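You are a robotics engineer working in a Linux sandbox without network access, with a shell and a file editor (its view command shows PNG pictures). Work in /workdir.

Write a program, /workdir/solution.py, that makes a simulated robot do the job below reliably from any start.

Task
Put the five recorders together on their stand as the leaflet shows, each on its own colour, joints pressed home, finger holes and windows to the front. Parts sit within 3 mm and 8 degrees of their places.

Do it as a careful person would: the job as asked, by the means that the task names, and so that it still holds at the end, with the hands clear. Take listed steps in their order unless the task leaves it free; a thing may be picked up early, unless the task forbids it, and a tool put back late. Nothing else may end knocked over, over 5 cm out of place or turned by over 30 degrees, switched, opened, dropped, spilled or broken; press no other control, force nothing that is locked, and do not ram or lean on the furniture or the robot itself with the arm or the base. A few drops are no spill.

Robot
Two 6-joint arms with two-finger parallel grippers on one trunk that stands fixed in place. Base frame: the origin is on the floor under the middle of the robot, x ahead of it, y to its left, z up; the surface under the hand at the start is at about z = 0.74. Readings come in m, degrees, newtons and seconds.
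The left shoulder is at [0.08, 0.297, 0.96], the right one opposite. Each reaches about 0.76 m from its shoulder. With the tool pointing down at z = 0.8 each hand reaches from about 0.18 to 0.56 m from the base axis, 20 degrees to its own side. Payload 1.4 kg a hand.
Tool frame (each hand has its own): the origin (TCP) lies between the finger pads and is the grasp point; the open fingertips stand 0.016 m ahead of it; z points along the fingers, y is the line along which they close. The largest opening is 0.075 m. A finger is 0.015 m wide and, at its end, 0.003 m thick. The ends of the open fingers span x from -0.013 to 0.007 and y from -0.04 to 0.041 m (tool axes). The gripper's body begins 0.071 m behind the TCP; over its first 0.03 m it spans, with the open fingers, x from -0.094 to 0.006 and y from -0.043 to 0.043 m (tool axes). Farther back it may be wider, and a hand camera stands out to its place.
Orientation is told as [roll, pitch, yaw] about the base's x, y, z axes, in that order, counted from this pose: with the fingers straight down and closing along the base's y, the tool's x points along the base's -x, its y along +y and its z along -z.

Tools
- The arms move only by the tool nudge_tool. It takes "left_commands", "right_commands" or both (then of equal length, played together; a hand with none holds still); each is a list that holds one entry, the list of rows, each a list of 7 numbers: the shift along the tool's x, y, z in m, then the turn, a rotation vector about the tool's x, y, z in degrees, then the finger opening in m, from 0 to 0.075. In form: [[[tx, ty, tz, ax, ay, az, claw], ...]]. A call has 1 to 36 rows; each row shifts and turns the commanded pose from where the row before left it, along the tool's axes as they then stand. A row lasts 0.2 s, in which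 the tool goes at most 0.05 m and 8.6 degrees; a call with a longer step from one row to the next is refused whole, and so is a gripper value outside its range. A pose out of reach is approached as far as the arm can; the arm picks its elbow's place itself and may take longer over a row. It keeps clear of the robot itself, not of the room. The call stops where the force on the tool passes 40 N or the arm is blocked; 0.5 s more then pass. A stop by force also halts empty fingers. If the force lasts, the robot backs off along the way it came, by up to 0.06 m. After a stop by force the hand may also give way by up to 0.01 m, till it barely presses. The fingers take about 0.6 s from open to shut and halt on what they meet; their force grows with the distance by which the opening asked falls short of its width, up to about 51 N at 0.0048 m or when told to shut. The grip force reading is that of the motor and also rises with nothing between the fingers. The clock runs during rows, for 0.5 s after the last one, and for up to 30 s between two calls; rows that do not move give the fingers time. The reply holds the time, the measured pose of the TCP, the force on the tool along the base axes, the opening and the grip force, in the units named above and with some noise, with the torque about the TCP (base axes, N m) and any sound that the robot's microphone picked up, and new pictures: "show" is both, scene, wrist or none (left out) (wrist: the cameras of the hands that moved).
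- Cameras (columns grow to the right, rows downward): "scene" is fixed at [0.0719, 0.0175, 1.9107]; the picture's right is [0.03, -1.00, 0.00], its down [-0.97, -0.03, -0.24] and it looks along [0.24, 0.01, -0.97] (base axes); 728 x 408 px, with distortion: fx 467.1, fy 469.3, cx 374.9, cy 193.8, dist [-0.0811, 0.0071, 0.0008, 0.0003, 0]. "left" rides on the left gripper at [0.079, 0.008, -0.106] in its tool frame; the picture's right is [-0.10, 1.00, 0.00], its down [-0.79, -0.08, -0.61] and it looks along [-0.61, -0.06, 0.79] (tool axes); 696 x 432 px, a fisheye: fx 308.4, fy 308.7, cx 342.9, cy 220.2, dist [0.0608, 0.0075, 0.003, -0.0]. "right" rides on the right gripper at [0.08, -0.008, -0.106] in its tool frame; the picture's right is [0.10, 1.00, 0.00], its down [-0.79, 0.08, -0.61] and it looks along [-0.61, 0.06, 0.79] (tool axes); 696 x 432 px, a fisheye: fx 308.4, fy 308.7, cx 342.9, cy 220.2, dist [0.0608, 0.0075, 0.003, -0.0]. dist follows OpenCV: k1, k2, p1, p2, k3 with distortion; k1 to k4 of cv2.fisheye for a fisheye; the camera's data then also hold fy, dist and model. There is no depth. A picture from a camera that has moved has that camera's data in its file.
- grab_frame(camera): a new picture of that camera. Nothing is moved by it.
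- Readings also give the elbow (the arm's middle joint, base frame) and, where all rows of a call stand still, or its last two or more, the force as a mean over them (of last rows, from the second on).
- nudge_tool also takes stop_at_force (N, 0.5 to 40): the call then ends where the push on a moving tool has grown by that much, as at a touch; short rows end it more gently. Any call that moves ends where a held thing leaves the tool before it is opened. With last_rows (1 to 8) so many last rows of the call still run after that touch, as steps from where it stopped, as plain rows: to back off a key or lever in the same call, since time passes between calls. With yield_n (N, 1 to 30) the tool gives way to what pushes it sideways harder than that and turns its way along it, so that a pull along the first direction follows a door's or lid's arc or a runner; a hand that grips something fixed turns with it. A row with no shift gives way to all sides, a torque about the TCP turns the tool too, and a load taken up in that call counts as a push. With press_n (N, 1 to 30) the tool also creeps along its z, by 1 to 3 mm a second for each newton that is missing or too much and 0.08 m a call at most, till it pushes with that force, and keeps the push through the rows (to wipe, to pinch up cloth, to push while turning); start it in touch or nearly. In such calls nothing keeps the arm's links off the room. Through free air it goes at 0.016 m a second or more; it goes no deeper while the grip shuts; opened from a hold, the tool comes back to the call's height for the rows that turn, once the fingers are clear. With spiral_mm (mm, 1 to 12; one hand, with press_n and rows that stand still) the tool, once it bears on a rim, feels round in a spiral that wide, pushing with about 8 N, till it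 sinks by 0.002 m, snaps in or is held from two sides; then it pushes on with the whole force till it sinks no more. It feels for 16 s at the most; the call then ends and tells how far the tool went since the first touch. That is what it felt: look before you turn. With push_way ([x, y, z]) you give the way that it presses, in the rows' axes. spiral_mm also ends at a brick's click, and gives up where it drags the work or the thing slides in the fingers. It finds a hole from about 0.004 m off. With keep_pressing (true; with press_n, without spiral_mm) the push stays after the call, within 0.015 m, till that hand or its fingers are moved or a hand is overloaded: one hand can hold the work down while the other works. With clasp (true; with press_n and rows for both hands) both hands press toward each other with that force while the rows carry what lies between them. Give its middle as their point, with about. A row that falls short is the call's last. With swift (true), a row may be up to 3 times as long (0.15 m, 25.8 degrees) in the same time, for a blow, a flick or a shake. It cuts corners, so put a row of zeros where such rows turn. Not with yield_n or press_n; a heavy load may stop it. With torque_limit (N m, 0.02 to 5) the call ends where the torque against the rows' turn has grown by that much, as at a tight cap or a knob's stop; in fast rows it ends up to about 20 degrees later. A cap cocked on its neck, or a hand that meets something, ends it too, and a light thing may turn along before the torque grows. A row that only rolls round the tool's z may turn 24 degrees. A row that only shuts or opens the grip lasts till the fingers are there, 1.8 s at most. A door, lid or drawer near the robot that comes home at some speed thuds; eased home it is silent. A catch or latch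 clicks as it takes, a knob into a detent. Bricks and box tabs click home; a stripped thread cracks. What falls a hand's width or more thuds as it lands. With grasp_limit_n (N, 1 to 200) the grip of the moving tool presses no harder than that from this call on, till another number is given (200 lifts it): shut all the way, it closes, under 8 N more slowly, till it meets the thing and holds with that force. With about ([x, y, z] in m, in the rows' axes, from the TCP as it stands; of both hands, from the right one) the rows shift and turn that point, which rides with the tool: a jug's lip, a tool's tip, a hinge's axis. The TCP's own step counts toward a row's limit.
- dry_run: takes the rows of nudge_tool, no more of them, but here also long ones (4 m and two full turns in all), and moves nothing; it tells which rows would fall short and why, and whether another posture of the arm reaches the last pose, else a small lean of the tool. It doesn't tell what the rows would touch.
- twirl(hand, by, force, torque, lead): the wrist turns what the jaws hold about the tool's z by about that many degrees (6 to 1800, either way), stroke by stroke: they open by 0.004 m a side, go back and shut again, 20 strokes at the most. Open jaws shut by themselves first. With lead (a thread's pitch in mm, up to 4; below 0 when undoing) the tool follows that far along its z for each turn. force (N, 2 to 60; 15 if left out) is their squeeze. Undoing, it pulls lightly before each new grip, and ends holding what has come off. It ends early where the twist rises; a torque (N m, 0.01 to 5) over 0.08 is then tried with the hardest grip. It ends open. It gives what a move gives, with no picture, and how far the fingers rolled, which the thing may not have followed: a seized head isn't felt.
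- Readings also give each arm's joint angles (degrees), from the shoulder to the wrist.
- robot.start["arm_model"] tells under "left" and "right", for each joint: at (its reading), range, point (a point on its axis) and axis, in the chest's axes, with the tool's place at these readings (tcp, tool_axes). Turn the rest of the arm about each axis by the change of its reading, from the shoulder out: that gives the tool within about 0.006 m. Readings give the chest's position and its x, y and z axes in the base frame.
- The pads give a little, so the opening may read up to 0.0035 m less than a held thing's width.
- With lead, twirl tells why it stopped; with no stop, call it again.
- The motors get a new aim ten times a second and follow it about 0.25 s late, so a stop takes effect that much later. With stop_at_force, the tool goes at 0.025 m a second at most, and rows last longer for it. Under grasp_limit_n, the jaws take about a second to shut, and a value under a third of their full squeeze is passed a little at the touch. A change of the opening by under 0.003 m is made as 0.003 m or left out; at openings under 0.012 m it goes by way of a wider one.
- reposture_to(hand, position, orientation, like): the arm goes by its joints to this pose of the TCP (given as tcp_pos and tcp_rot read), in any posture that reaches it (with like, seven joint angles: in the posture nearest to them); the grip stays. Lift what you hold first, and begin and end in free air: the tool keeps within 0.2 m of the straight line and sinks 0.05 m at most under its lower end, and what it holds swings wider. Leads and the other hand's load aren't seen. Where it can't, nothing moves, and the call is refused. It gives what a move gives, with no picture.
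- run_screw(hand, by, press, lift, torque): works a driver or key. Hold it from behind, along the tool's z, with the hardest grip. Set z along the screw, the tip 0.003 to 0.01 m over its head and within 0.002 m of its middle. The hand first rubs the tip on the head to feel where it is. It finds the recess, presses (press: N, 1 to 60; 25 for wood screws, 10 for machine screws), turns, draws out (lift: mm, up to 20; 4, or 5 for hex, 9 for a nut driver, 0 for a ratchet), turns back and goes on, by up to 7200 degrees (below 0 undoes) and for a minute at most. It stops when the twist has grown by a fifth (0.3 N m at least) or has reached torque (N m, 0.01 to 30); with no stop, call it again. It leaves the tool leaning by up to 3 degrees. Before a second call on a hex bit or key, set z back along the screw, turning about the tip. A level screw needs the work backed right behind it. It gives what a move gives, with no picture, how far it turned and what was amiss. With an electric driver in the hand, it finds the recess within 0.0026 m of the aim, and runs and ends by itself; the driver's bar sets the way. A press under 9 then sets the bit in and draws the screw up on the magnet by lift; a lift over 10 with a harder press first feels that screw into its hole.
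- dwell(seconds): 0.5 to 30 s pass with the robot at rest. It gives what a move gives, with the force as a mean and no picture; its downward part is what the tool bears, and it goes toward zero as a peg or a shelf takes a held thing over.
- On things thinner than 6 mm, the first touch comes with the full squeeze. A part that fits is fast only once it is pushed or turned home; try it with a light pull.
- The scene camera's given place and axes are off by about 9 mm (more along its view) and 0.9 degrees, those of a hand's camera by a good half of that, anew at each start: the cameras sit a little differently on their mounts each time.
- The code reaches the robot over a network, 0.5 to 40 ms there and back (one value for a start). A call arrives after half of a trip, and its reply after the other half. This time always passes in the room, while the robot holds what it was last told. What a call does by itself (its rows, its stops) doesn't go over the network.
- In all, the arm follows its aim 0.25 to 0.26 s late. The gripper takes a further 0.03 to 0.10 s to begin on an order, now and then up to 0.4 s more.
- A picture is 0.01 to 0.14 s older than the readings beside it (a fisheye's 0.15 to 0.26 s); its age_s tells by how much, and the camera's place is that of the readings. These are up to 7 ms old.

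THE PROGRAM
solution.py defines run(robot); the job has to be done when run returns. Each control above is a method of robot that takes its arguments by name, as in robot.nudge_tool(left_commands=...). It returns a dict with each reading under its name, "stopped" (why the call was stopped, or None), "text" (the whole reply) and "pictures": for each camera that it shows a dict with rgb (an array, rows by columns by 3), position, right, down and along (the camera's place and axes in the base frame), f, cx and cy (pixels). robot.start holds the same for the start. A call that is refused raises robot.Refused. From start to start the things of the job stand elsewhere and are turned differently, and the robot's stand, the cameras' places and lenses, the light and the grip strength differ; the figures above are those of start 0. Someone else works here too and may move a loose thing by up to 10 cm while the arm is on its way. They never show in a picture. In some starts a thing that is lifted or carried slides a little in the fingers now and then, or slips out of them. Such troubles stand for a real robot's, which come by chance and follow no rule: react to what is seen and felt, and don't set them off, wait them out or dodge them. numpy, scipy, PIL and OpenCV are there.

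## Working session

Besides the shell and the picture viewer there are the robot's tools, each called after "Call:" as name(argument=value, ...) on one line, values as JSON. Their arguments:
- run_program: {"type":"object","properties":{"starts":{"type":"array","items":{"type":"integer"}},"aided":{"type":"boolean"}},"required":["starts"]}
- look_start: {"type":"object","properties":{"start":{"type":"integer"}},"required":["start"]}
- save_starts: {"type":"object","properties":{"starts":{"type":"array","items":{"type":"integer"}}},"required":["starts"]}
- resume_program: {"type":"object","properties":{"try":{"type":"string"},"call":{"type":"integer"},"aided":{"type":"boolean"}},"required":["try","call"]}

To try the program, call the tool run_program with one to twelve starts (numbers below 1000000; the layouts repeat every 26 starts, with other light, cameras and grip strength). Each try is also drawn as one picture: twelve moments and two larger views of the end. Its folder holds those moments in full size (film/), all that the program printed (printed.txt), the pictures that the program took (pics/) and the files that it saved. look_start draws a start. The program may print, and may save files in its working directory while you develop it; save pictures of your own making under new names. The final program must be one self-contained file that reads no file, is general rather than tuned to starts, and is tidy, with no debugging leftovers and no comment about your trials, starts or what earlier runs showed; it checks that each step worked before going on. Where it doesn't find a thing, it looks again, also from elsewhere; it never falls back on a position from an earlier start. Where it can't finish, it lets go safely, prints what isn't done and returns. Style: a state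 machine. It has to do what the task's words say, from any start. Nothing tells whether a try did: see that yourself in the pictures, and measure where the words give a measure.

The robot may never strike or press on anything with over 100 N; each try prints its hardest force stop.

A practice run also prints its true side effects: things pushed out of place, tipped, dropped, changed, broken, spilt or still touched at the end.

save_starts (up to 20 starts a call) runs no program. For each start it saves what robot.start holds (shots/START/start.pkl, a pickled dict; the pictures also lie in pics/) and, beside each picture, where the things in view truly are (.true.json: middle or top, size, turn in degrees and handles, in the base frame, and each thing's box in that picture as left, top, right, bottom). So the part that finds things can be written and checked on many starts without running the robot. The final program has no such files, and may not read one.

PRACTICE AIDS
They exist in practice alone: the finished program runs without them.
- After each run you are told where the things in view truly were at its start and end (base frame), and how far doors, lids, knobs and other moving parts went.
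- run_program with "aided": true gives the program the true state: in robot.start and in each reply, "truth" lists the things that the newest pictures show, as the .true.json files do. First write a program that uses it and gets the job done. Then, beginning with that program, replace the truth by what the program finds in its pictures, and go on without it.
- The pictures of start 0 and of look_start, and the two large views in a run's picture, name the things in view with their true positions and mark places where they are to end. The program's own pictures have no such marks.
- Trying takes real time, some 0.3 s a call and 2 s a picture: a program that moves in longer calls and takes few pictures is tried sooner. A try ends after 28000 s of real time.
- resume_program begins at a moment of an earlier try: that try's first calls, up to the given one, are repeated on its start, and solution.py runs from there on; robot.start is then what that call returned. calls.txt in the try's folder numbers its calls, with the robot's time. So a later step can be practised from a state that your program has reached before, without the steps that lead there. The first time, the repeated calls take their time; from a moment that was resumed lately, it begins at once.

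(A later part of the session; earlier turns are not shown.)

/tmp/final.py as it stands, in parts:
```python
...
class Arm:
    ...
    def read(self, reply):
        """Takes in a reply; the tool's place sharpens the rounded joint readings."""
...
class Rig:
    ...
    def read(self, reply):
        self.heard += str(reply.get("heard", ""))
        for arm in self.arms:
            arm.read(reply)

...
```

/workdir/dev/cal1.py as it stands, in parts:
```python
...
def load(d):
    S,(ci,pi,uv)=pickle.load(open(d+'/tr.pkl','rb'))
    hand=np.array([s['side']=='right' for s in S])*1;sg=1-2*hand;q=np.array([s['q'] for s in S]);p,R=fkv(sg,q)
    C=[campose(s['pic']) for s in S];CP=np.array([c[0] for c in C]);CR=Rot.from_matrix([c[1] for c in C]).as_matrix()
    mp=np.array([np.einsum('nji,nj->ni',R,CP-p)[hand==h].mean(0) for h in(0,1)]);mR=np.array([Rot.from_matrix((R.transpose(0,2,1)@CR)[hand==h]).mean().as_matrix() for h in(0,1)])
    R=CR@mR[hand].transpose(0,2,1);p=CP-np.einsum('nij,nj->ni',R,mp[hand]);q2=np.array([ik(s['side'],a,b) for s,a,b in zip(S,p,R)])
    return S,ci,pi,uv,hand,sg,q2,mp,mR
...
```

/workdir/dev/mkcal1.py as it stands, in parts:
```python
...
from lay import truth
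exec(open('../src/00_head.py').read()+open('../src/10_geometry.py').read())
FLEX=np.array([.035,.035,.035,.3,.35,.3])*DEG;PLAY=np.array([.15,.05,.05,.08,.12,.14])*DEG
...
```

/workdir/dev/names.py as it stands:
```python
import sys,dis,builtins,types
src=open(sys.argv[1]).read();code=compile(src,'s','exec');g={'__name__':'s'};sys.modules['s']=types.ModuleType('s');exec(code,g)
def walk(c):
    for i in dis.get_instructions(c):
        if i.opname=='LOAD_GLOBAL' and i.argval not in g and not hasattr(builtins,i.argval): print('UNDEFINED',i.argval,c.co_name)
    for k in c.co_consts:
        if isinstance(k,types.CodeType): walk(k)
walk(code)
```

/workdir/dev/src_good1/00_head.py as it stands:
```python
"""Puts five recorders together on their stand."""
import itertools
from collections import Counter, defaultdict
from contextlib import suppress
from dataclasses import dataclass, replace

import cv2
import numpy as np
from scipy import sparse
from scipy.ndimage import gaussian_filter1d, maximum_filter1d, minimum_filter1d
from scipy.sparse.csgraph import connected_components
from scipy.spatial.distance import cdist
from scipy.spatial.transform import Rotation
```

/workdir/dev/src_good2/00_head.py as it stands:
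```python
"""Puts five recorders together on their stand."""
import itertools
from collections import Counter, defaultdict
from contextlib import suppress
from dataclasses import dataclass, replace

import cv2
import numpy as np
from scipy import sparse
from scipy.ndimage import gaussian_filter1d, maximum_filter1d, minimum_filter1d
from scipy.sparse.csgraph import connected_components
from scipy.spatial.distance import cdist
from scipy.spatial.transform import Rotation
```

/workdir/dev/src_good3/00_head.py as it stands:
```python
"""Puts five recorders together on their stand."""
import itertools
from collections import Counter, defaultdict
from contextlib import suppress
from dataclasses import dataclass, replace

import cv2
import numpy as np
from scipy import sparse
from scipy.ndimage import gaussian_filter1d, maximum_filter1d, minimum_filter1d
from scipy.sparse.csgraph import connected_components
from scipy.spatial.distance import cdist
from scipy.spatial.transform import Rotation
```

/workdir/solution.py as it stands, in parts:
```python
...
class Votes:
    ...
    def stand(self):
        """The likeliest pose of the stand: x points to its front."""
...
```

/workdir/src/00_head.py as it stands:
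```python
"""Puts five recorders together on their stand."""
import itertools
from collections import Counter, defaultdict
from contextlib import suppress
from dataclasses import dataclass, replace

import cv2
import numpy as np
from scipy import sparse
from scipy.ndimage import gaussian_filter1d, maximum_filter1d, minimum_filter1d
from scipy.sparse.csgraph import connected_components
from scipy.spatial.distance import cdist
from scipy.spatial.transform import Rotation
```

```bash
cd /workdir && python dev/names.py /tmp/final.py; python - <<'E'
import ast,re,collections
src=open('/tmp/final.py').read();t=ast.parse(src)
words=collections.Counter(re.findall(r'[A-Za-z_][A-Za-z_0-9]*',src))
names=set()
for n in ast.walk(t):
    if isinstance(n,(ast.FunctionDef,ast.ClassDef)): names.add(n.name)
    if isinstance(n,ast.Name) and isinstance(n.ctx,ast.Store): names.add(n.id)
    if isinstance(n,ast.Attribute) and isinstance(n.ctx,ast.Store): names.add(n.attr)
    if isinstance(n,(ast.Import,ast.ImportFrom)):
        for a in n.names: names.add(a.asname or a.name)
loads=collections.Counter()
for n in ast.walk(t):
    if isinstance(n,ast.Name) and isinstance(n.ctx,ast.Load): loads[n.id]+=1
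    if isinstance(n,ast.Attribute) and isinstance(n.ctx,ast.Load): loads[n.attr]+=1
print('never loaded:',[n for n in names if not loads[n]])
# unused locals / args
for f in ast.walk(t):
    if isinstance(f,ast.FunctionDef):
        st={n.id for n in ast.walk(f) if isinstance(n,ast.Name) and isinstance(n.ctx,ast.Store)}|{a.arg for a in f.args.args}
        ld={n.id for n in ast.walk(f) if isinstance(n,ast.Name) and isinstance(n.ctx,ast.Load)}
        u=[x for x in st-ld if x not in('_','self')]
        if u: print(f.name,u)
E
cat dev/harness.py | head -120; cat dev/mk.sh; df -h /workdir | tail -1
```

```text
never loaded: ['_', '__str__', '__init__']


# ================= development harness =================
import pickle, io, os, time, hashlib, weakref, traceback, sys
np.set_printoptions(suppress=True, linewidth=250, precision=1)
RESUME = None; STOP = lambda job, state: False; PREP = lambda job, state: state
_ids = {}
import zlib
_SH = {}
def shape_of(k):
    if k not in _SH: _SH[k] = Shape(*k)
    return _SH[k]
class _P(pickle.Pickler):
    def persistent_id(s, o):
        if isinstance(o, type) and globals().get(o.__name__) is o and o.__module__ == __name__: return ('c', o.__name__)
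        if isinstance(o, Spy): return ('r', 0)
        if isinstance(o, Shape): return ('s', min(((k, m) for k in KINDS for m in (False, True)), key=lambda k: abs(shape_of(k).length - o.length) + abs(shape_of(k).radius - o.radius)))
        if isinstance(o, np.ndarray) and o.size > 200000 and o.ndim == 3:
            if id(o) not in _ids or _ids[id(o)][0]() is not o:
                h = os.path.basename(STORE) + '/' + hashlib.md5(o.tobytes()).hexdigest()[:12]; _ids[id(o)] = (weakref.ref(o), h); os.makedirs(STORE, exist_ok=True)
                cv2.imwrite(f'/workdir/store/{h}.jpg', o[..., ::-1], [cv2.IMWRITE_JPEG_QUALITY, 98, cv2.IMWRITE_JPEG_SAMPLING_FACTOR, cv2.IMWRITE_JPEG_SAMPLING_FACTOR_444])
            return ('j', _ids[id(o)][1])
STORE = '/workdir/store/' + time.strftime('%d%H')
View.__getstate__ = lambda s: {k: v for k, v in s.__dict__.items() if k != 'free'}
Scene.__getstate__ = lambda s: dict(s.__dict__, table_spots=s.table_spots.round(4).astype(np.float32))
def _lazy(s, k):
    if k != 'free': raise AttributeError(k)
    tools = s.tools; s.place(s.pose); s.tools = tools; return s.free
View.__getattr__ = _lazy
class _U(pickle.Unpickler):
    def persistent_load(s, p):
        return globals()[p[1]] if p[0] == 'c' else None if p[0] in 'ra' else shape_of(p[1]) if p[0] == 's' else cv2.imread(f'/workdir/store/{p[1]}.jpg')[..., ::-1].copy()
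def dumps(o):
    b = io.BytesIO(); _P(b).dump(o); return zlib.compress(b.getvalue(), 1)
def loads(b): return _U(io.BytesIO(zlib.decompress(b) if b[0] == 0x78 else b)).load()
def records(run, name='states'):
    f = open(f'/workdir/runs/{run}/{name}.pkl', 'rb')
    while True:
        try: yield pickle.load(f)
        except Exception: return
def load_state(run, call):
    n, name, b = [r for r in records(run) if r[0] == call or call == r[1] or call is None][0 if call is not None else -1]
    return n, name, loads(b)
def log(*a):
    if SPY: print(SPY[0].n, *a, file=SPY[0].file, flush=True)
    elif LOUD: print(*a)
SPY = []; LOUD = []
class Spy:
    def __init__(s, robot):
        s.robot, s.n, s.start, s.Refused, s.truth = robot, 0, robot.start, robot.Refused, {}
        s.file = open('log.txt', 'w'); SPY.append(s); s.wait = 0
    def __getattr__(s, name):
        def call(**kw):
            t = time.time()
            try: rep = getattr(s.robot, name)(**kw)
            except s.robot.Refused as e: log('REFUSED', name, str(e)[:200]); raise
            s.n += 1; s.wait += time.time() - t; s.rep = rep
            for t in rep.pop('truth', None) or []: s.truth[t['name'].replace(' recorder', '')] = dict(t, n=s.n)
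            odd = [(k[:90], v) for k, v in rep.items() if v is not None and not k.startswith(('left_', 'right_', 'chest', 'text', 'pict', 'clock', 'stops so')) and 'allow' not in k]
            if odd: log('  reply', odd)
            pickle.dump((s.n, name, {k: v for k, v in rep.items() if k not in ('pictures', 'text')}, s.truth, [k for k in kw if 'comm' in k]), open('calls.pkl', 'ab'))
            return rep
        return call
def told(part):
    t = SPY[0].truth.get(str(part))
    return '' if not t or t['n'] < SPY[0].n else f"[{part.kind} {np.multiply(t['centre'], 1e3).round().astype(int)} y{(t['yaw'] + 90 + 180) % 360 - 180:.0f} t{t['tilt']:.0f}]"
_step, _look = Job.step, Rig.look
def look(s, *arms):
    views = _look(s, *arms)
    pickle.dump((SPY[0].n, SPY[0].state, dumps((SPY[0].job, views)), SPY[0].truth), open('looks.pkl', 'ab')); return views
def step(job, state):
    spy = SPY[0]; spy.state = state.__name__
    pickle.dump((spy.n, state.__name__, dumps(job)), open('states.pkl', 'ab'))
    part = getattr(job, 'part', None)
    log(state.__name__.upper(), part, *([told(part), told(job.scene.mate(part))] if part else []))
    if STOP(job, state.__name__) or os.path.exists('/workdir/STOP'): return None
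    return _step(job, state)
def run(robot):
    cv2.setNumThreads(1); Job.step, Rig.look = step, look
    spy = Spy(robot); t = time.time()
    if RESUME and robot.start["clock"] > 1:
        spy.n, name, job = load_state(*RESUME); job.rig.robot = spy; state = getattr(job, name)
    else: job = Job(spy); state = PREP(job, job.calibrate)
    spy.job = job
    import builtins; globals()['print'] = lambda *a, **k: builtins.print(*a, **k) if k else log('PRINT', *a)
    try: job.run(state)
    except Exception: log(traceback.format_exc()); builtins.print(traceback.format_exc()[-150:])
    builtins.print('calls', spy.n, 'real', int(time.time() - t), 'wait', int(spy.wait), 'cpu', int(time.process_time()), 'MB', __import__('resource').getrusage(0).ru_maxrss >> 10)
def mm(v): return (np.asarray(v) * 1e3).round(1)
def tell(m):
    p = m.part; g = m.grasp; lean = np.degrees(np.arctan2(-g[2, 0], -g[2, 2])); sk = np.degrees(np.arcsin(g[2, 1])); ro = np.degrees(np.arcsin((p.pose @ g)[2, 1]))
    return m.arm.side[0].upper() + f'{lean:.0f}/{g[2,3]/p.shape.length:.2f}' + (f'(sk{sk:.0f},ro{ro:.0f},sh{np.hypot(*g[:2,3])*1e3:.0f})' if abs(sk) > 5 or abs(ro) > 8 else '') + ('!' if m.last else 's' if m.target.mate else 't' if m.target.pose[2, 2] > .9 else 'l') + f' c{m.cost:.1f}'
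def hook(owner, name, after):
    f = getattr(owner, name) if owner else globals()[name]
    def g(*a, **k):
        t = time.process_time(); r = f(*a, **k); after(r, time.process_time() - t, *a); return r
    setattr(owner, name, g) if owner else globals().update({name: g})
hook(Planner, 'plan', lambda r, t, *a: log('  plan', r and tell(r), f'{t:.1f}s'))
hook(Room, 'route', lambda r, t, *a: (not r or t > 1) and log('  route', r and len(r), f'{t:.1f}s'))
hook(Rig, 'jaws', lambda r, t, s, arm, w: w or log('  width', mm(arm.width)))
hook(Rig, 'trim', lambda r, t, s, arm, tip, goal: log('  trim', mm(arm.landing(tip, goal[2])[0] - goal)[:2], 'h', mm(carry(arm.tool, tip)[2] - goal[2])))
hook(Rig, 'push', lambda r, t, s, arm, tool, F, *a: log('  push', F, 'drift', mm((arm.tool - tool)[:3, 3]), told(SPY[0].job.part), told(SPY[0].job.move.target.mate)))
_fit, _face = fit, face
def fit(slacks, views, others=(), reach=0.004):
    who = sys._getframe(1).f_code.co_name; who = sys._getframe(2).f_code.co_name if who == 'glimpse' else who; old = [p.pose for p in slacks]; r = _fit(slacks, views, others, reach)
    if who == 'sight' or who == 'gauge' and (reach < .005 or r[0] > sys._getframe(1).f_locals['enough']) or who == 'gone' and r[0] < .35:
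        log('  ' + who, *[f'{p if who == "gone" else p.kind} {s:.2f} d{mm(p.point(0) - o[:3, 3])} r{distance(p.pose, o)[1] / DEG:.1f}' for p, s, o in zip(slacks, r, old)])
    return r
def face(part, views, others, *a, **k):
    old = part.pose; r = _face(part, views, others, *a, **k)
    if part.kind != 'seat' and sys._getframe(1).f_code.co_name != 'survey': log('  face', part.kind, 'seen' if r else 'kept' if part.faced else 'guess', f'{yaw(inverse(old) @ part.pose) / DEG:+.0f} ->{wrap(yaw(part.pose) - np.pi) / DEG:.1f}', SPY and told(part))
    return r
def by_colour(*colours):
    def prep(job, state):
        job.agenda = [([job.scene.parts[c, k]], job.plan) for c in colours for k in KINDS[1:]]; return state
    return prep
def let_fall(plan):
    """plan: {(part name, state name)}: the harness opens the fingers there once, to practise the recovery."""
    for name in {s for _, s in plan}:
        def wrapped(job, f=getattr(Job, name), name=name):
# usage: mk.sh 'extra python line(s)'
cd /workdir; cat src/[0-9]*.py dev/harness.py > solution.py; printf '%s\n' "$@" >> solution.py; python dev/names.py solution.py
/dev/vda        252G  7.3G   74G   9% /
```

```bash
cd /workdir && python - <<'E'
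p='src/00_head.py';s=open(p).read()
s=s.replace('"""Puts five recorders together on their stand."""','''"""Puts five recorders together on their stand: the feet, then the bodies, then the heads.

The hand cameras first go round the table. Their pictures calibrate the arms and show where the things are.
Each part is then brought to its place by a planned chain of grasps, lined up by sight, pressed till its joint snaps,
and turned till its holes or window are seen to face the front. The state machine is the class Job, at the end.
"""''')
open(p,'w').write(s)
E
cat src/[0-9]*.py > solution.py; awk 'length > 120 {print FILENAME": "FNR}' solution.py; python dev/names.py solution.py; head -20 solution.py; wc solution.py; ls runs | tail -3
```

```text
"""Puts five recorders together on their stand: the feet, then the bodies, then the heads.

The hand cameras first go round the table. Their pictures calibrate the arms and show where the things are.
Each part is then brought to its place by a planned chain of grasps, lined up by sight, pressed till its joint snaps,
and turned till its holes or window are seen to face the front. The state machine is the class Job, at the end.
"""
import itertools
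from collections import Counter, defaultdict
from contextlib import suppress
from dataclasses import dataclass, replace

import cv2
import numpy as np
from scipy import sparse
from scipy.ndimage import gaussian_filter1d, maximum_filter1d, minimum_filter1d
from scipy.sparse.csgraph import connected_components
from scipy.spatial.distance import cdist
from scipy.spatial.transform import Rotation


  2285  14647 122404 solution.py
039_start80
039_start81
039_start98
```

Call:
run_program(starts=[104,105,108,109,112,113,114,115,116,118])

```text
start 104: the program ran to its end; ended at 1906 s after 790 calls; force stops 0; side effects: none; picture: runs/040_start104/film.png
truly, at the start (base frame, m): red recorder foot middle [0.559, 0.145, 0.765], turned -79.0 degrees; cream recorder foot middle [0.329, -0.451, 0.773], turned 69.0 degrees; brown recorder foot middle [0.582, -0.168, 0.773], turned 125.0 degrees; blue recorder foot middle [0.235, 0.277, 0.773], turned 35.0 degrees; green recorder foot middle [0.248, -0.316, 0.765], turned -128.0 degrees; red recorder body middle [0.376, -0.283, 0.817], turned -46.0 degrees; red recorder head middle [0.258, 0.206, 0.753], turned 20.0 degrees; cream recorder body middle [0.419, -0.218, 0.835], turned -83.0 degrees; cream recorder head middle [0.46, 0.338, 0.755], turned 111.0 degrees; brown recorder body middle [0.487, -0.329, 0.835], turned -38.0 degrees; brown recorder head middle [0.317, 0.098, 0.755], turned 82.0 degrees; blue recorder body middle [0.453, -0.274, 0.835], turned -68.0 degrees; blue recorder head middle [0.504, 0.53, 0.755], turned 74.0 degrees; green recorder body middle [0.411, -0.339, 0.817], turned -30.0 degrees; green recorder head middle [0.309, 0.391, 0.753], turned -79.0 degrees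; drying board middle [0.423, -0.292, 0.762], turned -58.0 degrees
truly, at the end (base frame, m): red recorder foot middle [0.449, 0.198, 0.789], turned -86.0 degrees; cream recorder foot middle [0.45, 0.124, 0.797], turned -91.0 degrees; brown recorder foot middle [0.451, 0.05, 0.797], turned -88.0 degrees; blue recorder foot middle [0.45, -0.024, 0.797], turned -90.0 degrees; green recorder foot middle [0.451, -0.098, 0.789], turned -89.0 degrees; red recorder body middle [0.449, 0.198, 0.866], turned -86.0 degrees; red recorder head middle [0.449, 0.198, 0.961], turned -87.0 degrees; cream recorder body middle [0.45, 0.124, 0.896], turned -92.0 degrees; cream recorder head middle [0.45, 0.124, 1.019], turned -91.0 degrees; brown recorder body middle [0.451, 0.05, 0.896], turned -90.0 degrees; brown recorder head middle [0.451, 0.05, 1.019], turned -90.0 degrees; blue recorder body middle [0.45, -0.024, 0.896], turned -91.0 degrees; blue recorder head middle [0.45, -0.024, 1.019], turned -91.0 degrees; green recorder body middle [0.451, -0.098, 0.866], turned -90.0 degrees; green recorder head middle [0.451, -0.099, 0.961], turned -89.0 degrees; drying board middle [0.423, -0.292, 0.762], turned -58.0 degrees

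start 105: the program ran to its end; ended at 1663 s after 694 calls; force stops 0; side effects: none; picture: runs/040_start105/film.png
truly, at the start (base frame, m): red recorder foot middle [0.356, 0.115, 0.765], turned -21.0 degrees; cream recorder foot middle [0.334, -0.017, 0.773], turned -27.0 degrees; brown recorder foot middle [0.327, -0.277, 0.773], turned -156.0 degrees; blue recorder foot middle [0.661, 0.348, 0.773], turned 21.0 degrees; green recorder foot middle [0.673, -0.341, 0.765], turned 173.0 degrees; red recorder body middle [0.423, -0.27, 0.817], turned -94.0 degrees; red recorder head middle [0.317, 0.224, 0.753], turned 140.0 degrees; cream recorder body middle [0.499, -0.258, 0.835], turned -131.0 degrees; cream recorder head middle [0.318, 0.471, 0.755], turned 107.0 degrees; brown recorder body middle [0.463, -0.383, 0.835], turned -86.0 degrees; brown recorder head middle [0.291, 0.092, 0.755], turned 96.0 degrees; blue recorder body middle [0.481, -0.321, 0.835], turned -116.0 degrees; blue recorder head middle [0.531, 0.263, 0.755], turned -166.0 degrees; green recorder body middle [0.405, -0.333, 0.817], turned -78.0 degrees; green recorder head middle [0.428, 0.39, 0.753], turned -35.0 degrees; drying board middle [0.448, -0.311, 0.762], turned -106.0 degrees
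truly, at the end (base frame, m): red recorder foot middle [0.449, 0.148, 0.789], turned -89.0 degrees; cream recorder foot middle [0.45, 0.074, 0.797], turned -91.0 degrees; brown recorder foot middle [0.45, 0.001, 0.797], turned -87.0 degrees; blue recorder foot middle [0.45, -0.074, 0.797], turned -90.0 degrees; green recorder foot middle [0.449, -0.148, 0.789], turned -90.0 degrees; red recorder body middle [0.449, 0.148, 0.866], turned -90.0 degrees; red recorder head middle [0.449, 0.148, 0.961], turned -90.0 degrees; cream recorder body middle [0.45, 0.074, 0.896], turned -91.0 degrees; cream recorder head middle [0.45, 0.074, 1.019], turned -93.0 degrees; brown recorder body middle [0.45, 0.001, 0.896], turned -89.0 degrees; brown recorder head middle [0.45, 0.0, 1.019], turned -88.0 degrees; blue recorder body middle [0.45, -0.074, 0.896], turned -89.0 degrees; blue recorder head middle [0.45, -0.074, 1.019], turned -88.0 degrees; green recorder body middle [0.449, -0.148, 0.866], turned -90.0 degrees; green recorder head middle [0.449, -0.148, 0.96], turned -87.0 degrees; drying board middle [0.448, -0.311, 0.762], turned -106.0 degrees

start 108: the program ran to its end; ended at 1777 s after 757 calls; force stops 0; side effects: none; picture: runs/040_start108/film.png
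truly, at the start (base frame, m): red recorder foot middle [0.453, 0.246, 0.765], turned 81.0 degrees; cream recorder foot middle [0.308, -0.521, 0.773], turned 9.0 degrees; brown recorder foot middle [0.244, -0.375, 0.773], turned 92.0 degrees; blue recorder foot middle [0.276, -0.066, 0.773], turned 105.0 degrees; green recorder foot middle [0.286, -0.194, 0.765], turned -142.0 degrees; red recorder body middle [0.334, -0.338, 0.817], turned -91.0 degrees; red recorder head middle [0.28, 0.332, 0.753], turned -63.0 degrees; cream recorder body middle [0.409, -0.323, 0.835], turned -128.0 degrees; cream recorder head middle [0.396, 0.318, 0.755], turned -10.0 degrees; brown recorder body middle [0.38, -0.449, 0.835], turned -83.0 degrees; brown recorder head middle [0.515, 0.306, 0.755], turned -94.0 degrees; blue recorder body middle [0.395, -0.386, 0.835], turned -113.0 degrees; blue recorder head middle [0.604, 0.168, 0.755], turned 104.0 degrees; green recorder body middle [0.319, -0.402, 0.817], turned -75.0 degrees; green recorder head middle [0.431, 0.425, 0.753], turned 95.0 degrees; drying board middle [0.361, -0.378, 0.762], turned -103.0 degrees
truly, at the end (base frame, m): red recorder foot middle [0.451, 0.098, 0.789], turned -88.0 degrees; cream recorder foot middle [0.45, 0.024, 0.797], turned -90.0 degrees; brown recorder foot middle [0.451, -0.05, 0.797], turned -90.0 degrees; blue recorder foot middle [0.45, -0.124, 0.797], turned -89.0 degrees; green recorder foot middle [0.449, -0.198, 0.789], turned -91.0 degrees; red recorder body middle [0.451, 0.098, 0.866], turned -89.0 degrees; red recorder head middle [0.451, 0.098, 0.96], turned -90.0 degrees; cream recorder body middle [0.45, 0.024, 0.896], turned -89.0 degrees; cream recorder head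 middle [0.45, 0.024, 1.019], turned -88.0 degrees; brown recorder body middle [0.451, -0.05, 0.896], turned -90.0 degrees; brown recorder head middle [0.451, -0.05, 1.019], turned -90.0 degrees; blue recorder body middle [0.45, -0.124, 0.896], turned -89.0 degrees; blue recorder head middle [0.45, -0.124, 1.019], turned -90.0 degrees; green recorder body middle [0.449, -0.198, 0.866], turned -92.0 degrees; green recorder head middle [0.45, -0.198, 0.96], turned -93.0 degrees; drying board middle [0.361, -0.378, 0.762], turned -103.0 degrees
insert (blue foot): the left arm has no free way back

start 109: the program ran to its end; ended at 1609 s after 691 calls; force stops 0; side effects: none; picture: runs/040_start109/film.png
truly, at the start (base frame, m): red recorder foot middle [0.582, 0.446, 0.765], turned -75.0 degrees; cream recorder foot middle [0.665, -0.27, 0.773], turned 71.0 degrees; brown recorder foot middle [0.386, -0.458, 0.773], turned -74.0 degrees; blue recorder foot middle [0.403, 0.479, 0.773], turned 13.0 degrees; green recorder foot middle [0.284, -0.263, 0.765], turned 35.0 degrees; red recorder body middle [0.488, -0.249, 0.817], turned -91.0 degrees; red recorder head middle [0.371, 0.124, 0.753], turned -156.0 degrees; cream recorder body middle [0.564, -0.234, 0.835], turned -128.0 degrees; cream recorder head middle [0.606, 0.34, 0.755], turned -120.0 degrees; brown recorder body middle [0.533, -0.361, 0.835], turned -83.0 degrees; brown recorder head middle [0.491, 0.536, 0.755], turned -94.0 degrees; blue recorder body middle [0.548, -0.297, 0.835], turned -113.0 degrees; blue recorder head middle [0.487, 0.332, 0.755], turned 120.0 degrees; green recorder body middle [0.473, -0.313, 0.817], turned -75.0 degrees; green recorder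 head middle [0.321, 0.204, 0.753], turned -41.0 degrees; drying board middle [0.514, -0.289, 0.762], turned -103.0 degrees
truly, at the end (base frame, m): red recorder foot middle [0.5, 0.198, 0.789], turned -90.0 degrees; cream recorder foot middle [0.5, 0.123, 0.797], turned -87.0 degrees; brown recorder foot middle [0.5, 0.05, 0.797], turned -91.0 degrees; blue recorder foot middle [0.501, -0.025, 0.797], turned -89.0 degrees; green recorder foot middle [0.5, -0.098, 0.789], turned -90.0 degrees; red recorder body middle [0.5, 0.198, 0.866], turned -91.0 degrees; red recorder head middle [0.5, 0.198, 0.96], turned -89.0 degrees; cream recorder body middle [0.5, 0.123, 0.896], turned -87.0 degrees; cream recorder head middle [0.5, 0.123, 1.019], turned -87.0 degrees; brown recorder body middle [0.5, 0.05, 0.896], turned -90.0 degrees; brown recorder head middle [0.5, 0.05, 1.019], turned -89.0 degrees; blue recorder body middle [0.501, -0.025, 0.896], turned -90.0 degrees; blue recorder head middle [0.5, -0.024, 1.019], turned -89.0 degrees; green recorder body middle [0.5, -0.098, 0.866], turned -92.0 degrees; green recorder head middle [0.5, -0.098, 0.96], turned -89.0 degrees
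transport (blue head): stopped in row 5 (left hand): the held thing left the tool; the commanded pose is now the measured one
transport (blue head): stopped in row 9 (left hand): the held thing left the tool; the commanded pose is now the measured one

start 112: the program ran to its end; ended at 1625 s after 690 calls; force stops 0; side effects: recorder red head on the floor; picture: runs/040_start112/film.png
truly, at the start (base frame, m): red recorder foot middle [0.29, 0.125, 0.765], turned 113.0 degrees; cream recorder foot middle [0.625, -0.501, 0.773], turned 169.0 degrees; brown recorder foot middle [0.312, -0.171, 0.773], turned 106.0 degrees; blue recorder foot middle [0.371, -0.011, 0.773], turned -53.0 degrees; green recorder foot middle [0.313, -0.343, 0.765], turned 72.0 degrees; red recorder body middle [0.499, -0.282, 0.817], turned -88.0 degrees; red recorder head middle [0.515, 0.494, 0.753], turned -27.0 degrees; cream recorder body middle [0.573, -0.264, 0.835], turned -125.0 degrees; cream recorder head middle [0.508, 0.27, 0.755], turned -143.0 degrees; brown recorder body middle [0.55, -0.391, 0.835], turned -80.0 degrees; brown recorder head middle [0.615, 0.075, 0.755], turned -99.0 degrees; blue recorder body middle [0.562, -0.328, 0.835], turned -110.0 degrees; blue recorder head middle [0.312, 0.446, 0.755], turned 65.0 degrees; green recorder body middle [0.487, -0.347, 0.817], turned -72.0 degrees; green recorder head middle [0.51, 0.37, 0.753], turned -166.0 degrees; drying board middle [0.527, -0.321, 0.762], turned -100.0 degrees
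truly, at the end (base frame, m): red recorder foot middle [0.501, 0.148, 0.789], turned -88.0 degrees; cream recorder foot middle [0.501, 0.074, 0.797], turned -85.0 degrees; brown recorder foot middle [0.5, 0.0, 0.797], turned -88.0 degrees; blue recorder foot middle [0.5, -0.074, 0.797], turned -91.0 degrees; green recorder foot middle [0.5, -0.148, 0.789], turned -90.0 degrees; red recorder body middle [0.501, 0.148, 0.866], turned -89.0 degrees; cream recorder body middle [0.501, 0.074, 0.896], turned -87.0 degrees; cream recorder head middle [0.501, 0.074, 1.019], turned -90.0 degrees; brown recorder body middle [0.5, 0.0, 0.896], turned -89.0 degrees; brown recorder head middle [0.5, 0.0, 1.019], turned -91.0 degrees; blue recorder body middle [0.5, -0.074, 0.896], turned -91.0 degrees; blue recorder head middle [0.5, -0.074, 1.019], turned -91.0 degrees; green recorder body middle [0.5, -0.148, 0.866], turned -90.0 degrees; green recorder head middle [0.5, -0.148, 0.961], turned -91.0 degrees
locate (red head): stopped in row 11 (left hand): the held thing left the tool; the commanded pose is now the measured one
Not done: the red head is not in its place

start 113: the program ran to its end; ended at 1548 s after 664 calls; force stops 0; side effects: none; picture: runs/040_start113/film.png
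truly, at the start (base frame, m): red recorder foot middle [0.49, 0.451, 0.765], turned 74.0 degrees; cream recorder foot middle [0.244, -0.066, 0.773], turned -14.0 degrees; brown recorder foot middle [0.254, -0.127, 0.773], turned -110.0 degrees; blue recorder foot middle [0.53, 0.219, 0.773], turned 161.0 degrees; green recorder foot middle [0.336, -0.48, 0.765], turned 70.0 degrees; red recorder body middle [0.323, -0.296, 0.817], turned -88.0 degrees; red recorder head middle [0.383, 0.457, 0.753], turned 66.0 degrees; cream recorder body middle [0.397, -0.277, 0.835], turned -125.0 degrees; cream recorder head middle [0.461, 0.346, 0.755], turned 102.0 degrees; brown recorder body middle [0.375, -0.405, 0.835], turned -80.0 degrees; brown recorder head middle [0.528, 0.08, 0.755], turned 142.0 degrees; blue recorder body middle [0.386, -0.341, 0.835], turned -110.0 degrees; blue recorder head middle [0.213, 0.276, 0.755], turned -82.0 degrees; green recorder body middle [0.311, -0.361, 0.817], turned -72.0 degrees; green recorder head middle [0.284, 0.06, 0.753], turned 106.0 degrees; drying board middle [0.352, -0.335, 0.762], turned -100.0 degrees
truly, at the end (base frame, m): red recorder foot middle [0.4, 0.149, 0.789], turned -87.0 degrees; cream recorder foot middle [0.4, 0.075, 0.797], turned -89.0 degrees; brown recorder foot middle [0.4, 0.0, 0.797], turned -89.0 degrees; blue recorder foot middle [0.4, -0.074, 0.797], turned -88.0 degrees; green recorder foot middle [0.401, -0.148, 0.789], turned -91.0 degrees; red recorder body middle [0.4, 0.149, 0.866], turned -88.0 degrees; red recorder head middle [0.4, 0.148, 0.961], turned -89.0 degrees; cream recorder body middle [0.4, 0.075, 0.896], turned -87.0 degrees; cream recorder head middle [0.4, 0.074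, 1.019], turned -88.0 degrees; brown recorder body middle [0.4, 0.0, 0.896], turned -90.0 degrees; brown recorder head middle [0.4, 0.0, 1.019], turned -90.0 degrees; blue recorder body middle [0.4, -0.074, 0.896], turned -89.0 degrees; blue recorder head middle [0.4, -0.074, 1.019], turned -88.0 degrees; green recorder body middle [0.401, -0.148, 0.866], turned -91.0 degrees; green recorder head middle [0.401, -0.147, 0.961], turned -90.0 degrees; drying board middle [0.352, -0.335, 0.762], turned -100.0 degrees
grasp (green foot): the hand doesn't get there

start 114: the program ran to its end; ended at 1653 s after 706 calls; force stops 0; side effects: none; picture: runs/040_start114/film.png
truly, at the start (base frame, m): red recorder foot middle [0.292, 0.289, 0.765], turned 145.0 degrees; cream recorder foot middle [0.599, -0.333, 0.773], turned 26.0 degrees; brown recorder foot middle [0.539, -0.135, 0.773], turned 178.0 degrees; blue recorder foot middle [0.3, 0.4, 0.773], turned 88.0 degrees; green recorder foot middle [0.316, -0.369, 0.765], turned 133.0 degrees; red recorder body middle [0.397, -0.226, 0.817], turned -74.0 degrees; red recorder head middle [0.391, 0.298, 0.753], turned 119.0 degrees; cream recorder body middle [0.465, -0.189, 0.835], turned -111.0 degrees; cream recorder head middle [0.66, 0.262, 0.755], turned -18.0 degrees; brown recorder body middle [0.474, -0.319, 0.835], turned -66.0 degrees; brown recorder head middle [0.656, 0.445, 0.755], turned -58.0 degrees; blue recorder body middle [0.469, -0.254, 0.835], turned -96.0 degrees; blue recorder head middle [0.447, 0.468, 0.755], turned -138.0 degrees; green recorder body middle [0.402, -0.292, 0.817], turned -58.0 degrees; green recorder head middle [0.616, 0.119, 0.753], turned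 -29.0 degrees; drying board middle [0.434, -0.256, 0.762], turned -86.0 degrees
truly, at the end (base frame, m): red recorder foot middle [0.5, 0.249, 0.789], turned -90.0 degrees; cream recorder foot middle [0.499, 0.174, 0.797], turned -87.0 degrees; brown recorder foot middle [0.5, 0.1, 0.797], turned -92.0 degrees; blue recorder foot middle [0.499, 0.026, 0.797], turned -87.0 degrees; green recorder foot middle [0.501, -0.048, 0.789], turned -86.0 degrees; red recorder body middle [0.5, 0.249, 0.866], turned -90.0 degrees; red recorder head middle [0.5, 0.249, 0.96], turned -90.0 degrees; cream recorder body middle [0.499, 0.174, 0.896], turned -86.0 degrees; cream recorder head middle [0.499, 0.174, 1.019], turned -92.0 degrees; brown recorder body middle [0.5, 0.1, 0.896], turned -93.0 degrees; brown recorder head middle [0.5, 0.1, 1.019], turned -93.0 degrees; blue recorder body middle [0.499, 0.026, 0.896], turned -88.0 degrees; blue recorder head middle [0.499, 0.026, 1.019], turned -86.0 degrees; green recorder body middle [0.501, -0.048, 0.866], turned -88.0 degrees; green recorder head middle [0.501, -0.048, 0.961], turned -90.0 degrees

start 115: the program ran to its end; ended at 1784 s after 768 calls; force stops 0; side effects: none; picture: runs/040_start115/film.png
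truly, at the start (base frame, m): red recorder foot middle [0.351, -0.073, 0.765], turned 24.0 degrees; cream recorder foot middle [0.336, -0.255, 0.773], turned -122.0 degrees; brown recorder foot middle [0.421, -0.372, 0.773], turned -112.0 degrees; blue recorder foot middle [0.375, 0.103, 0.773], turned -32.0 degrees; green recorder foot middle [0.288, -0.375, 0.765], turned 71.0 degrees; red recorder body middle [0.504, -0.354, 0.817], turned -73.0 degrees; red recorder head middle [0.292, 0.028, 0.753], turned 180.0 degrees; cream recorder body middle [0.571, -0.316, 0.835], turned -110.0 degrees; cream recorder head middle [0.405, 0.29, 0.755], turned -52.0 degrees; brown recorder body middle [0.582, -0.446, 0.835], turned -65.0 degrees; brown recorder head middle [0.641, 0.024, 0.755], turned 76.0 degrees; blue recorder body middle [0.577, -0.381, 0.835], turned -95.0 degrees; blue recorder head middle [0.682, 0.447, 0.755], turned 12.0 degrees; green recorder body middle [0.51, -0.419, 0.817], turned -57.0 degrees; green recorder head middle [0.298, 0.327, 0.753], turned -88.0 degrees; recorder stand middle [0.5, -0.05, 0.773], turned -90.0 degrees
truly, at the end (base frame, m): red recorder foot middle [0.5, 0.098, 0.789], turned -91.0 degrees; cream recorder foot middle [0.5, 0.024, 0.797], turned -87.0 degrees; brown recorder foot middle [0.5, -0.05, 0.797], turned -91.0 degrees; blue recorder foot middle [0.5, -0.125, 0.797], turned -91.0 degrees; green recorder foot middle [0.499, -0.198, 0.789], turned -90.0 degrees; red recorder body middle [0.5, 0.098, 0.866], turned -90.0 degrees; red recorder head middle [0.5, 0.098, 0.96], turned -91.0 degrees; cream recorder body middle [0.5, 0.024, 0.896], turned -88.0 degrees; cream recorder head middle [0.5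, 0.023, 1.019], turned -91.0 degrees; brown recorder body middle [0.5, -0.05, 0.896], turned -91.0 degrees; brown recorder head middle [0.5, -0.05, 1.019], turned -90.0 degrees; blue recorder body middle [0.5, -0.125, 0.896], turned -90.0 degrees; blue recorder head middle [0.5, -0.125, 1.019], turned -91.0 degrees; green recorder body middle [0.499, -0.198, 0.866], turned -89.0 degrees; green recorder head middle [0.499, -0.198, 0.96], turned -90.0 degrees
transport (cream head): stopped in row 6 (left hand): the held thing left the tool; the commanded pose is now the measured one

start 116: the program ran to its end; ended at 1529 s after 649 calls; force stops 0; side effects: none; picture: runs/040_start116/film.png
truly, at the start (base frame, m): red recorder foot middle [0.306, 0.131, 0.765], turned 122.0 degrees; cream recorder foot middle [0.421, -0.461, 0.773], turned 12.0 degrees; brown recorder foot middle [0.302, -0.068, 0.773], turned 160.0 degrees; blue recorder foot middle [0.525, 0.313, 0.773], turned 59.0 degrees; green recorder foot middle [0.374, -0.293, 0.765], turned -143.0 degrees; red recorder body middle [0.472, -0.239, 0.817], turned -82.0 degrees; red recorder head middle [0.43, 0.312, 0.753], turned -8.0 degrees; cream recorder body middle [0.544, -0.212, 0.835], turned -119.0 degrees; cream recorder head middle [0.583, 0.419, 0.755], turned -68.0 degrees; brown recorder body middle [0.536, -0.341, 0.835], turned -74.0 degrees; brown recorder head middle [0.281, 0.031, 0.755], turned 117.0 degrees; blue recorder body middle [0.54, -0.277, 0.835], turned -104.0 degrees; blue recorder head middle [0.538, 0.146, 0.755], turned 52.0 degrees; green recorder body middle [0.468, -0.305, 0.817], turned -66.0 degrees; green recorder head middle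 [0.363, 0.479, 0.753], turned 67.0 degrees; recorder stand middle [0.4, 0.05, 0.773], turned -90.0 degrees
truly, at the end (base frame, m): red recorder foot middle [0.4, 0.197, 0.789], turned -87.0 degrees; cream recorder foot middle [0.4, 0.123, 0.797], turned -90.0 degrees; brown recorder foot middle [0.4, 0.05, 0.797], turned -91.0 degrees; blue recorder foot middle [0.401, -0.024, 0.797], turned -90.0 degrees; green recorder foot middle [0.401, -0.098, 0.789], turned -90.0 degrees; red recorder body middle [0.4, 0.197, 0.866], turned -88.0 degrees; red recorder head middle [0.4, 0.198, 0.96], turned -89.0 degrees; cream recorder body middle [0.4, 0.123, 0.896], turned -90.0 degrees; cream recorder head middle [0.4, 0.123, 1.019], turned -89.0 degrees; brown recorder body middle [0.4, 0.05, 0.896], turned -91.0 degrees; brown recorder head middle [0.4, 0.05, 1.019], turned -87.0 degrees; blue recorder body middle [0.401, -0.024, 0.896], turned -91.0 degrees; blue recorder head middle [0.4, -0.024, 1.019], turned -90.0 degrees; green recorder body middle [0.401, -0.098, 0.866], turned -89.0 degrees; green recorder head middle [0.401, -0.098, 0.96], turned -89.0 degrees

start 118: the program ran to its end; ended at 1721 s after 747 calls; force stops 0; side effects: none; picture: runs/040_start118/film.png
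truly, at the start (base frame, m): red recorder foot middle [0.394, 0.484, 0.765], turned 133.0 degrees; cream recorder foot middle [0.241, 0.059, 0.773], turned -118.0 degrees; brown recorder foot middle [0.448, -0.433, 0.773], turned -111.0 degrees; blue recorder foot middle [0.267, 0.251, 0.773], turned 4.0 degrees; green recorder foot middle [0.301, 0.055, 0.765], turned -98.0 degrees; red recorder body middle [0.358, -0.233, 0.817], turned -74.0 degrees; red recorder head middle [0.425, 0.577, 0.753], turned 97.0 degrees; cream recorder body middle [0.426, -0.197, 0.835], turned -111.0 degrees; cream recorder head middle [0.289, 0.429, 0.755], turned 135.0 degrees; brown recorder body middle [0.434, -0.326, 0.835], turned -66.0 degrees; brown recorder head middle [0.492, 0.01, 0.755], turned -82.0 degrees; blue recorder body middle [0.43, -0.262, 0.835], turned -96.0 degrees; blue recorder head middle [0.517, 0.426, 0.755], turned -127.0 degrees; green recorder body middle [0.362, -0.299, 0.817], turned -58.0 degrees; green recorder head middle [0.28, 0.135, 0.753], turned -156.0 degrees; drying board middle [0.395, -0.264, 0.762], turned -86.0 degrees
truly, at the end (base frame, m): red recorder foot middle [0.4, 0.198, 0.789], turned -87.0 degrees; cream recorder foot middle [0.399, 0.124, 0.797], turned -91.0 degrees; brown recorder foot middle [0.401, 0.05, 0.797], turned -102.0 degrees; blue recorder foot middle [0.4, -0.024, 0.797], turned -91.0 degrees; green recorder foot middle [0.401, -0.099, 0.789], turned -89.0 degrees; red recorder body middle [0.4, 0.198, 0.866], turned -87.0 degrees; red recorder head middle [0.4, 0.198, 0.961], turned -90.0 degrees; cream recorder body middle [0.399, 0.124, 0.896], turned -92.0 degrees; cream recorder head middle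 [0.4, 0.124, 1.019], turned -92.0 degrees; brown recorder body middle [0.401, 0.05, 0.896], turned -100.0 degrees; brown recorder head middle [0.401, 0.05, 1.019], turned -79.0 degrees; blue recorder body middle [0.4, -0.024, 0.896], turned -89.0 degrees; blue recorder head middle [0.4, -0.024, 1.019], turned -88.0 degrees; green recorder body middle [0.401, -0.099, 0.866], turned -90.0 degrees; green recorder head middle [0.401, -0.098, 0.961], turned -89.0 degrees
Not done: the brown body does not face the front
```

```bash
cd /workdir; ls runs/040_start112 ; ls runs/040_start112/pics | wc -l; grep -n -i "left the tool" runs/040_start112/calls.txt | cut -c1-250; sed -n 1,3p runs/040_start112/calls.txt | cut -c1-300
```

```text
calls.txt
film
film.png
pics
printed.txt
solution.py
490
1 3.6 s nudge_tool
2 4.3 s reposture_to
3 5.1 s reposture_to
```

View /workdir/runs/040_start112/film.png

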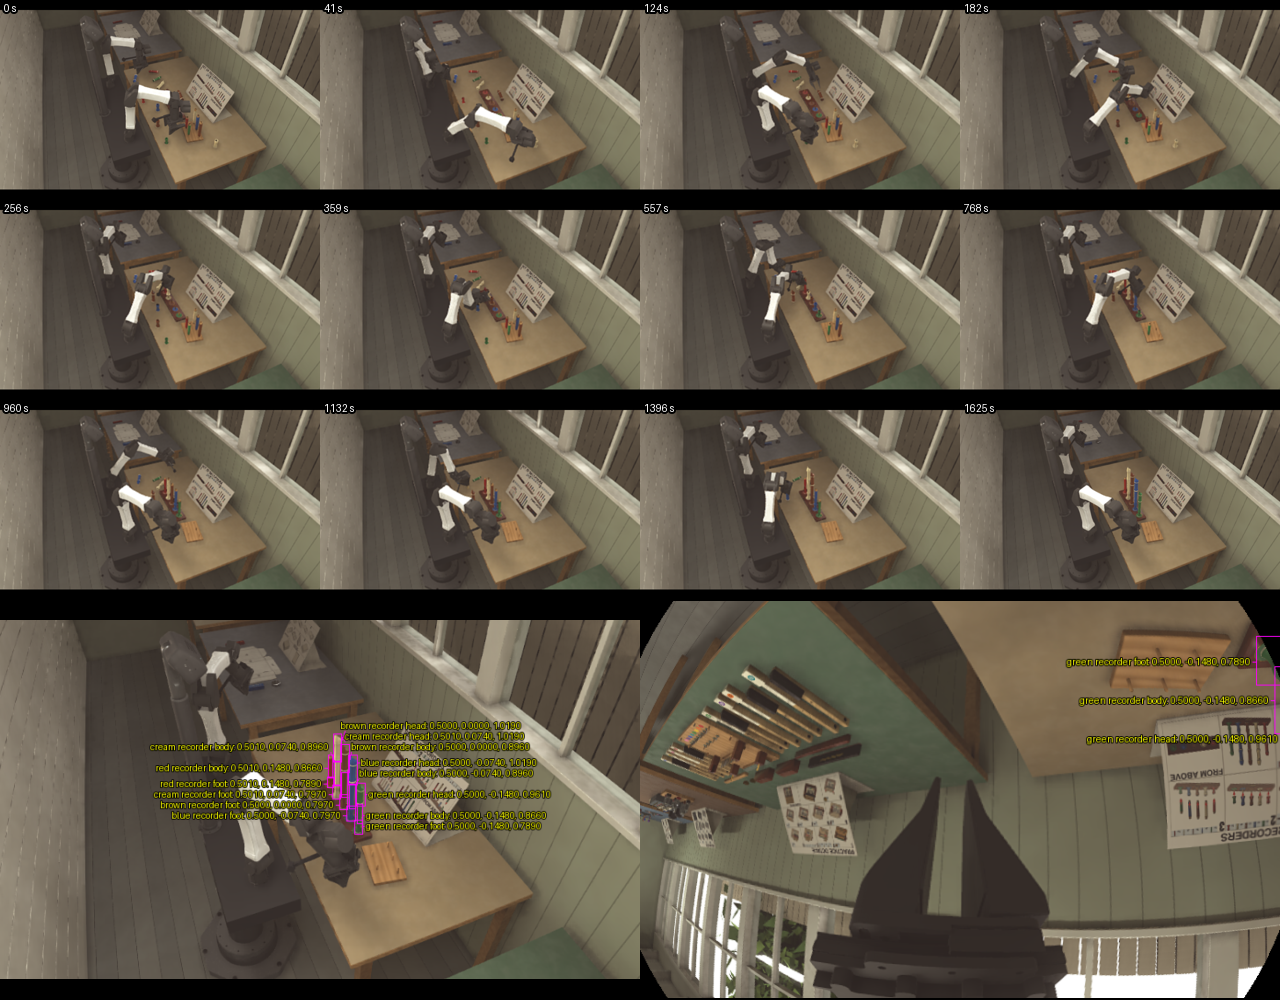

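```bash
cd /workdir && ls runs/040_start112/pics | grep png | tr '\n' ' ' | sed 's/.png//g; s/_left/L/g; s/_right/R/g' ; echo; grep -n reposture runs/040_start112/calls.txt; cat dev/mont.py; cat runs/040_start112/pics/100_*.json | head -30
```

```text
000L 000R 000_scene 005L 005R 007L 007R 010L 010R 012L 012R 015L 015R 017L 017R 020L 020R 023L 023R 025L 025R 028L 028R 030L 030R 033L 033R 035L 035R 038L 038R 041L 041R 044L 044R 046L 046R 049L 049R 051L 051R 054L 054R 057L 057R 060L 066L 070L 076L 079L 084L 088L 088R 092L 092R 099L 103R 110R 115L 115R 118L 118R 128L 128R 135R 139L 141L 149L 151L 159L 162L 162R 169L 169R 176L 180R 183L 192L 194L 199L 203L 203R 205L 205R 212L 215R 217R 223R 226L 226R 233L 233R 239R 243R 245R 253R 255R 262R 265L 265R 267L 267R 273L 273R 278R 280R 285R 289L 289R 295L 295R 298L 298R 304L 304R 315R 317R 325R 328L 328R 331L 331R 336L 336R 339L 339R 350R 352R 357R 361L 361R 363L 363R 368L 368R 378R 380R 385R 388L 388R 391L 391R 398L 398R 407R 410L 415L 417L 420L 425L 428L 433L 436L 440L 443L 446R 449R 452R 455L 459L 462L 465R 468L 471R 474R 478R 481R 484L 487L 490L 493R 496L 500R 503L 508L 510L 515L 517L 522L 525L 530L 533L 536L 539L 542L 544L 551L 556L 556R 561L 561R 563L 563R 572L 574L 581L 585L 588R 593R 596L 596R 600L 600R 602L 602R 611R 615L 622L 624L 629L 631L 636L 639L 642R 647R 651L 651R 654L 654R 656L 656R 666R 669L 676L 678L 683L 686L 692L 694L 699L 702L 706R 711R 715L 715R 720L 720R 722L 722R 733R 736R 739L 742L 745R 748R 
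2:2 4.3 s reposture_to
3:3 5.1 s reposture_to
382:382 886.1 s reposture_to
383:383 886.8 s reposture_to
import sys,cv2,numpy as np
def mont(ims,cols,out='/workdir/dev/a.png'):
    h=max(i.shape[0] for i in ims);w=max(i.shape[1] for i in ims)
    ims=[cv2.copyMakeBorder(i,0,h-i.shape[0],0,w-i.shape[1],0) for i in ims]
    while len(ims)%cols: ims.append(ims[0]*0)
    cv2.imwrite(out,np.vstack([np.hstack(ims[j:j+cols]) for j in range(0,len(ims),cols)]))
if __name__=='__main__':
    cols=int(sys.argv[1]);sc=float(sys.argv[2]);ims=[]
    for f in sys.argv[3:]:
        im=cv2.resize(cv2.imread(f),None,fx=sc,fy=sc,interpolation=cv2.INTER_AREA if sc<1 else cv2.INTER_CUBIC);cv2.putText(im,f.split('/')[-1][:-4],(5,16),0,.5,(0,255,255),1);ims.append(im)
    mont(ims,cols)cat: 'runs/040_start112/pics/100_*.json': No such file or directory
```

```bash
cd /workdir/runs/040_start112/pics && python ../../../dev/mont.py 3 0.8 410_left.png 415_left.png 417_left.png 420_left.png 425_left.png 428_left.png 433_left.png 436_left.png 440_left.png; for i in 410 415 417 420 425 428 433 436 440; do python -c "
import json;d=json.load(open('${i}_left.json'));print($i,d['position'],d['along'])"; done; sed -n 360,386p ../calls.txt | tr '\n' ';'
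```

```text
410 [0.3624, 0.5761, 0.8173] [0.8523, -0.4931, -0.1743]
415 [0.3979, 0.5585, 0.7982] [0.858, -0.4826, -0.1765]
417 [0.3957, 0.5574, 0.8131] [0.8554, -0.4841, -0.184]
420 [0.3245, 0.2387, 0.9454] [0.0096, 0.1436, -0.9896]
425 [0.2991, 0.2053, 0.969] [-0.0017, 0.1766, -0.9843]
428 [0.2081, 0.351, 0.8805] [0.8615, -0.5075, 0.014]
433 [0.328, 0.4126, 0.884] [-0.0744, -0.8991, -0.4315]
436 [0.3118, 0.3698, 1.0438] [0.4112, 0.0672, -0.9091]
440 [0.3471, 0.1356, 1.0319] [0.4078, 0.5754, -0.709]
360 835.3 s nudge_tool;361 840.9 s nudge_tool;362 844.1 s nudge_tool;363 844.8 s nudge_tool;364 846.8 s nudge_tool;365 848.7 s nudge_tool;366 849.9 s nudge_tool;367 851.6 s nudge_tool;368 852.3 s nudge_tool;369 854.1 s nudge_tool;370 854.8 s nudge_tool;371 862.2 s nudge_tool;372 863.0 s nudge_tool;373 864.8 s nudge_tool;374 866.3 s nudge_tool;375 867.6 s nudge_tool;376 869.8 s nudge_tool;377 870.5 s nudge_tool;378 877.4 s nudge_tool;379 881.2 s nudge_tool;380 882.0 s nudge_tool;381 885.3 s nudge_tool;382 886.1 s reposture_to;383 886.8 s reposture_to;384 891.8 s nudge_tool;385 892.5 s nudge_tool;386 897.1 s nudge_tool;
```

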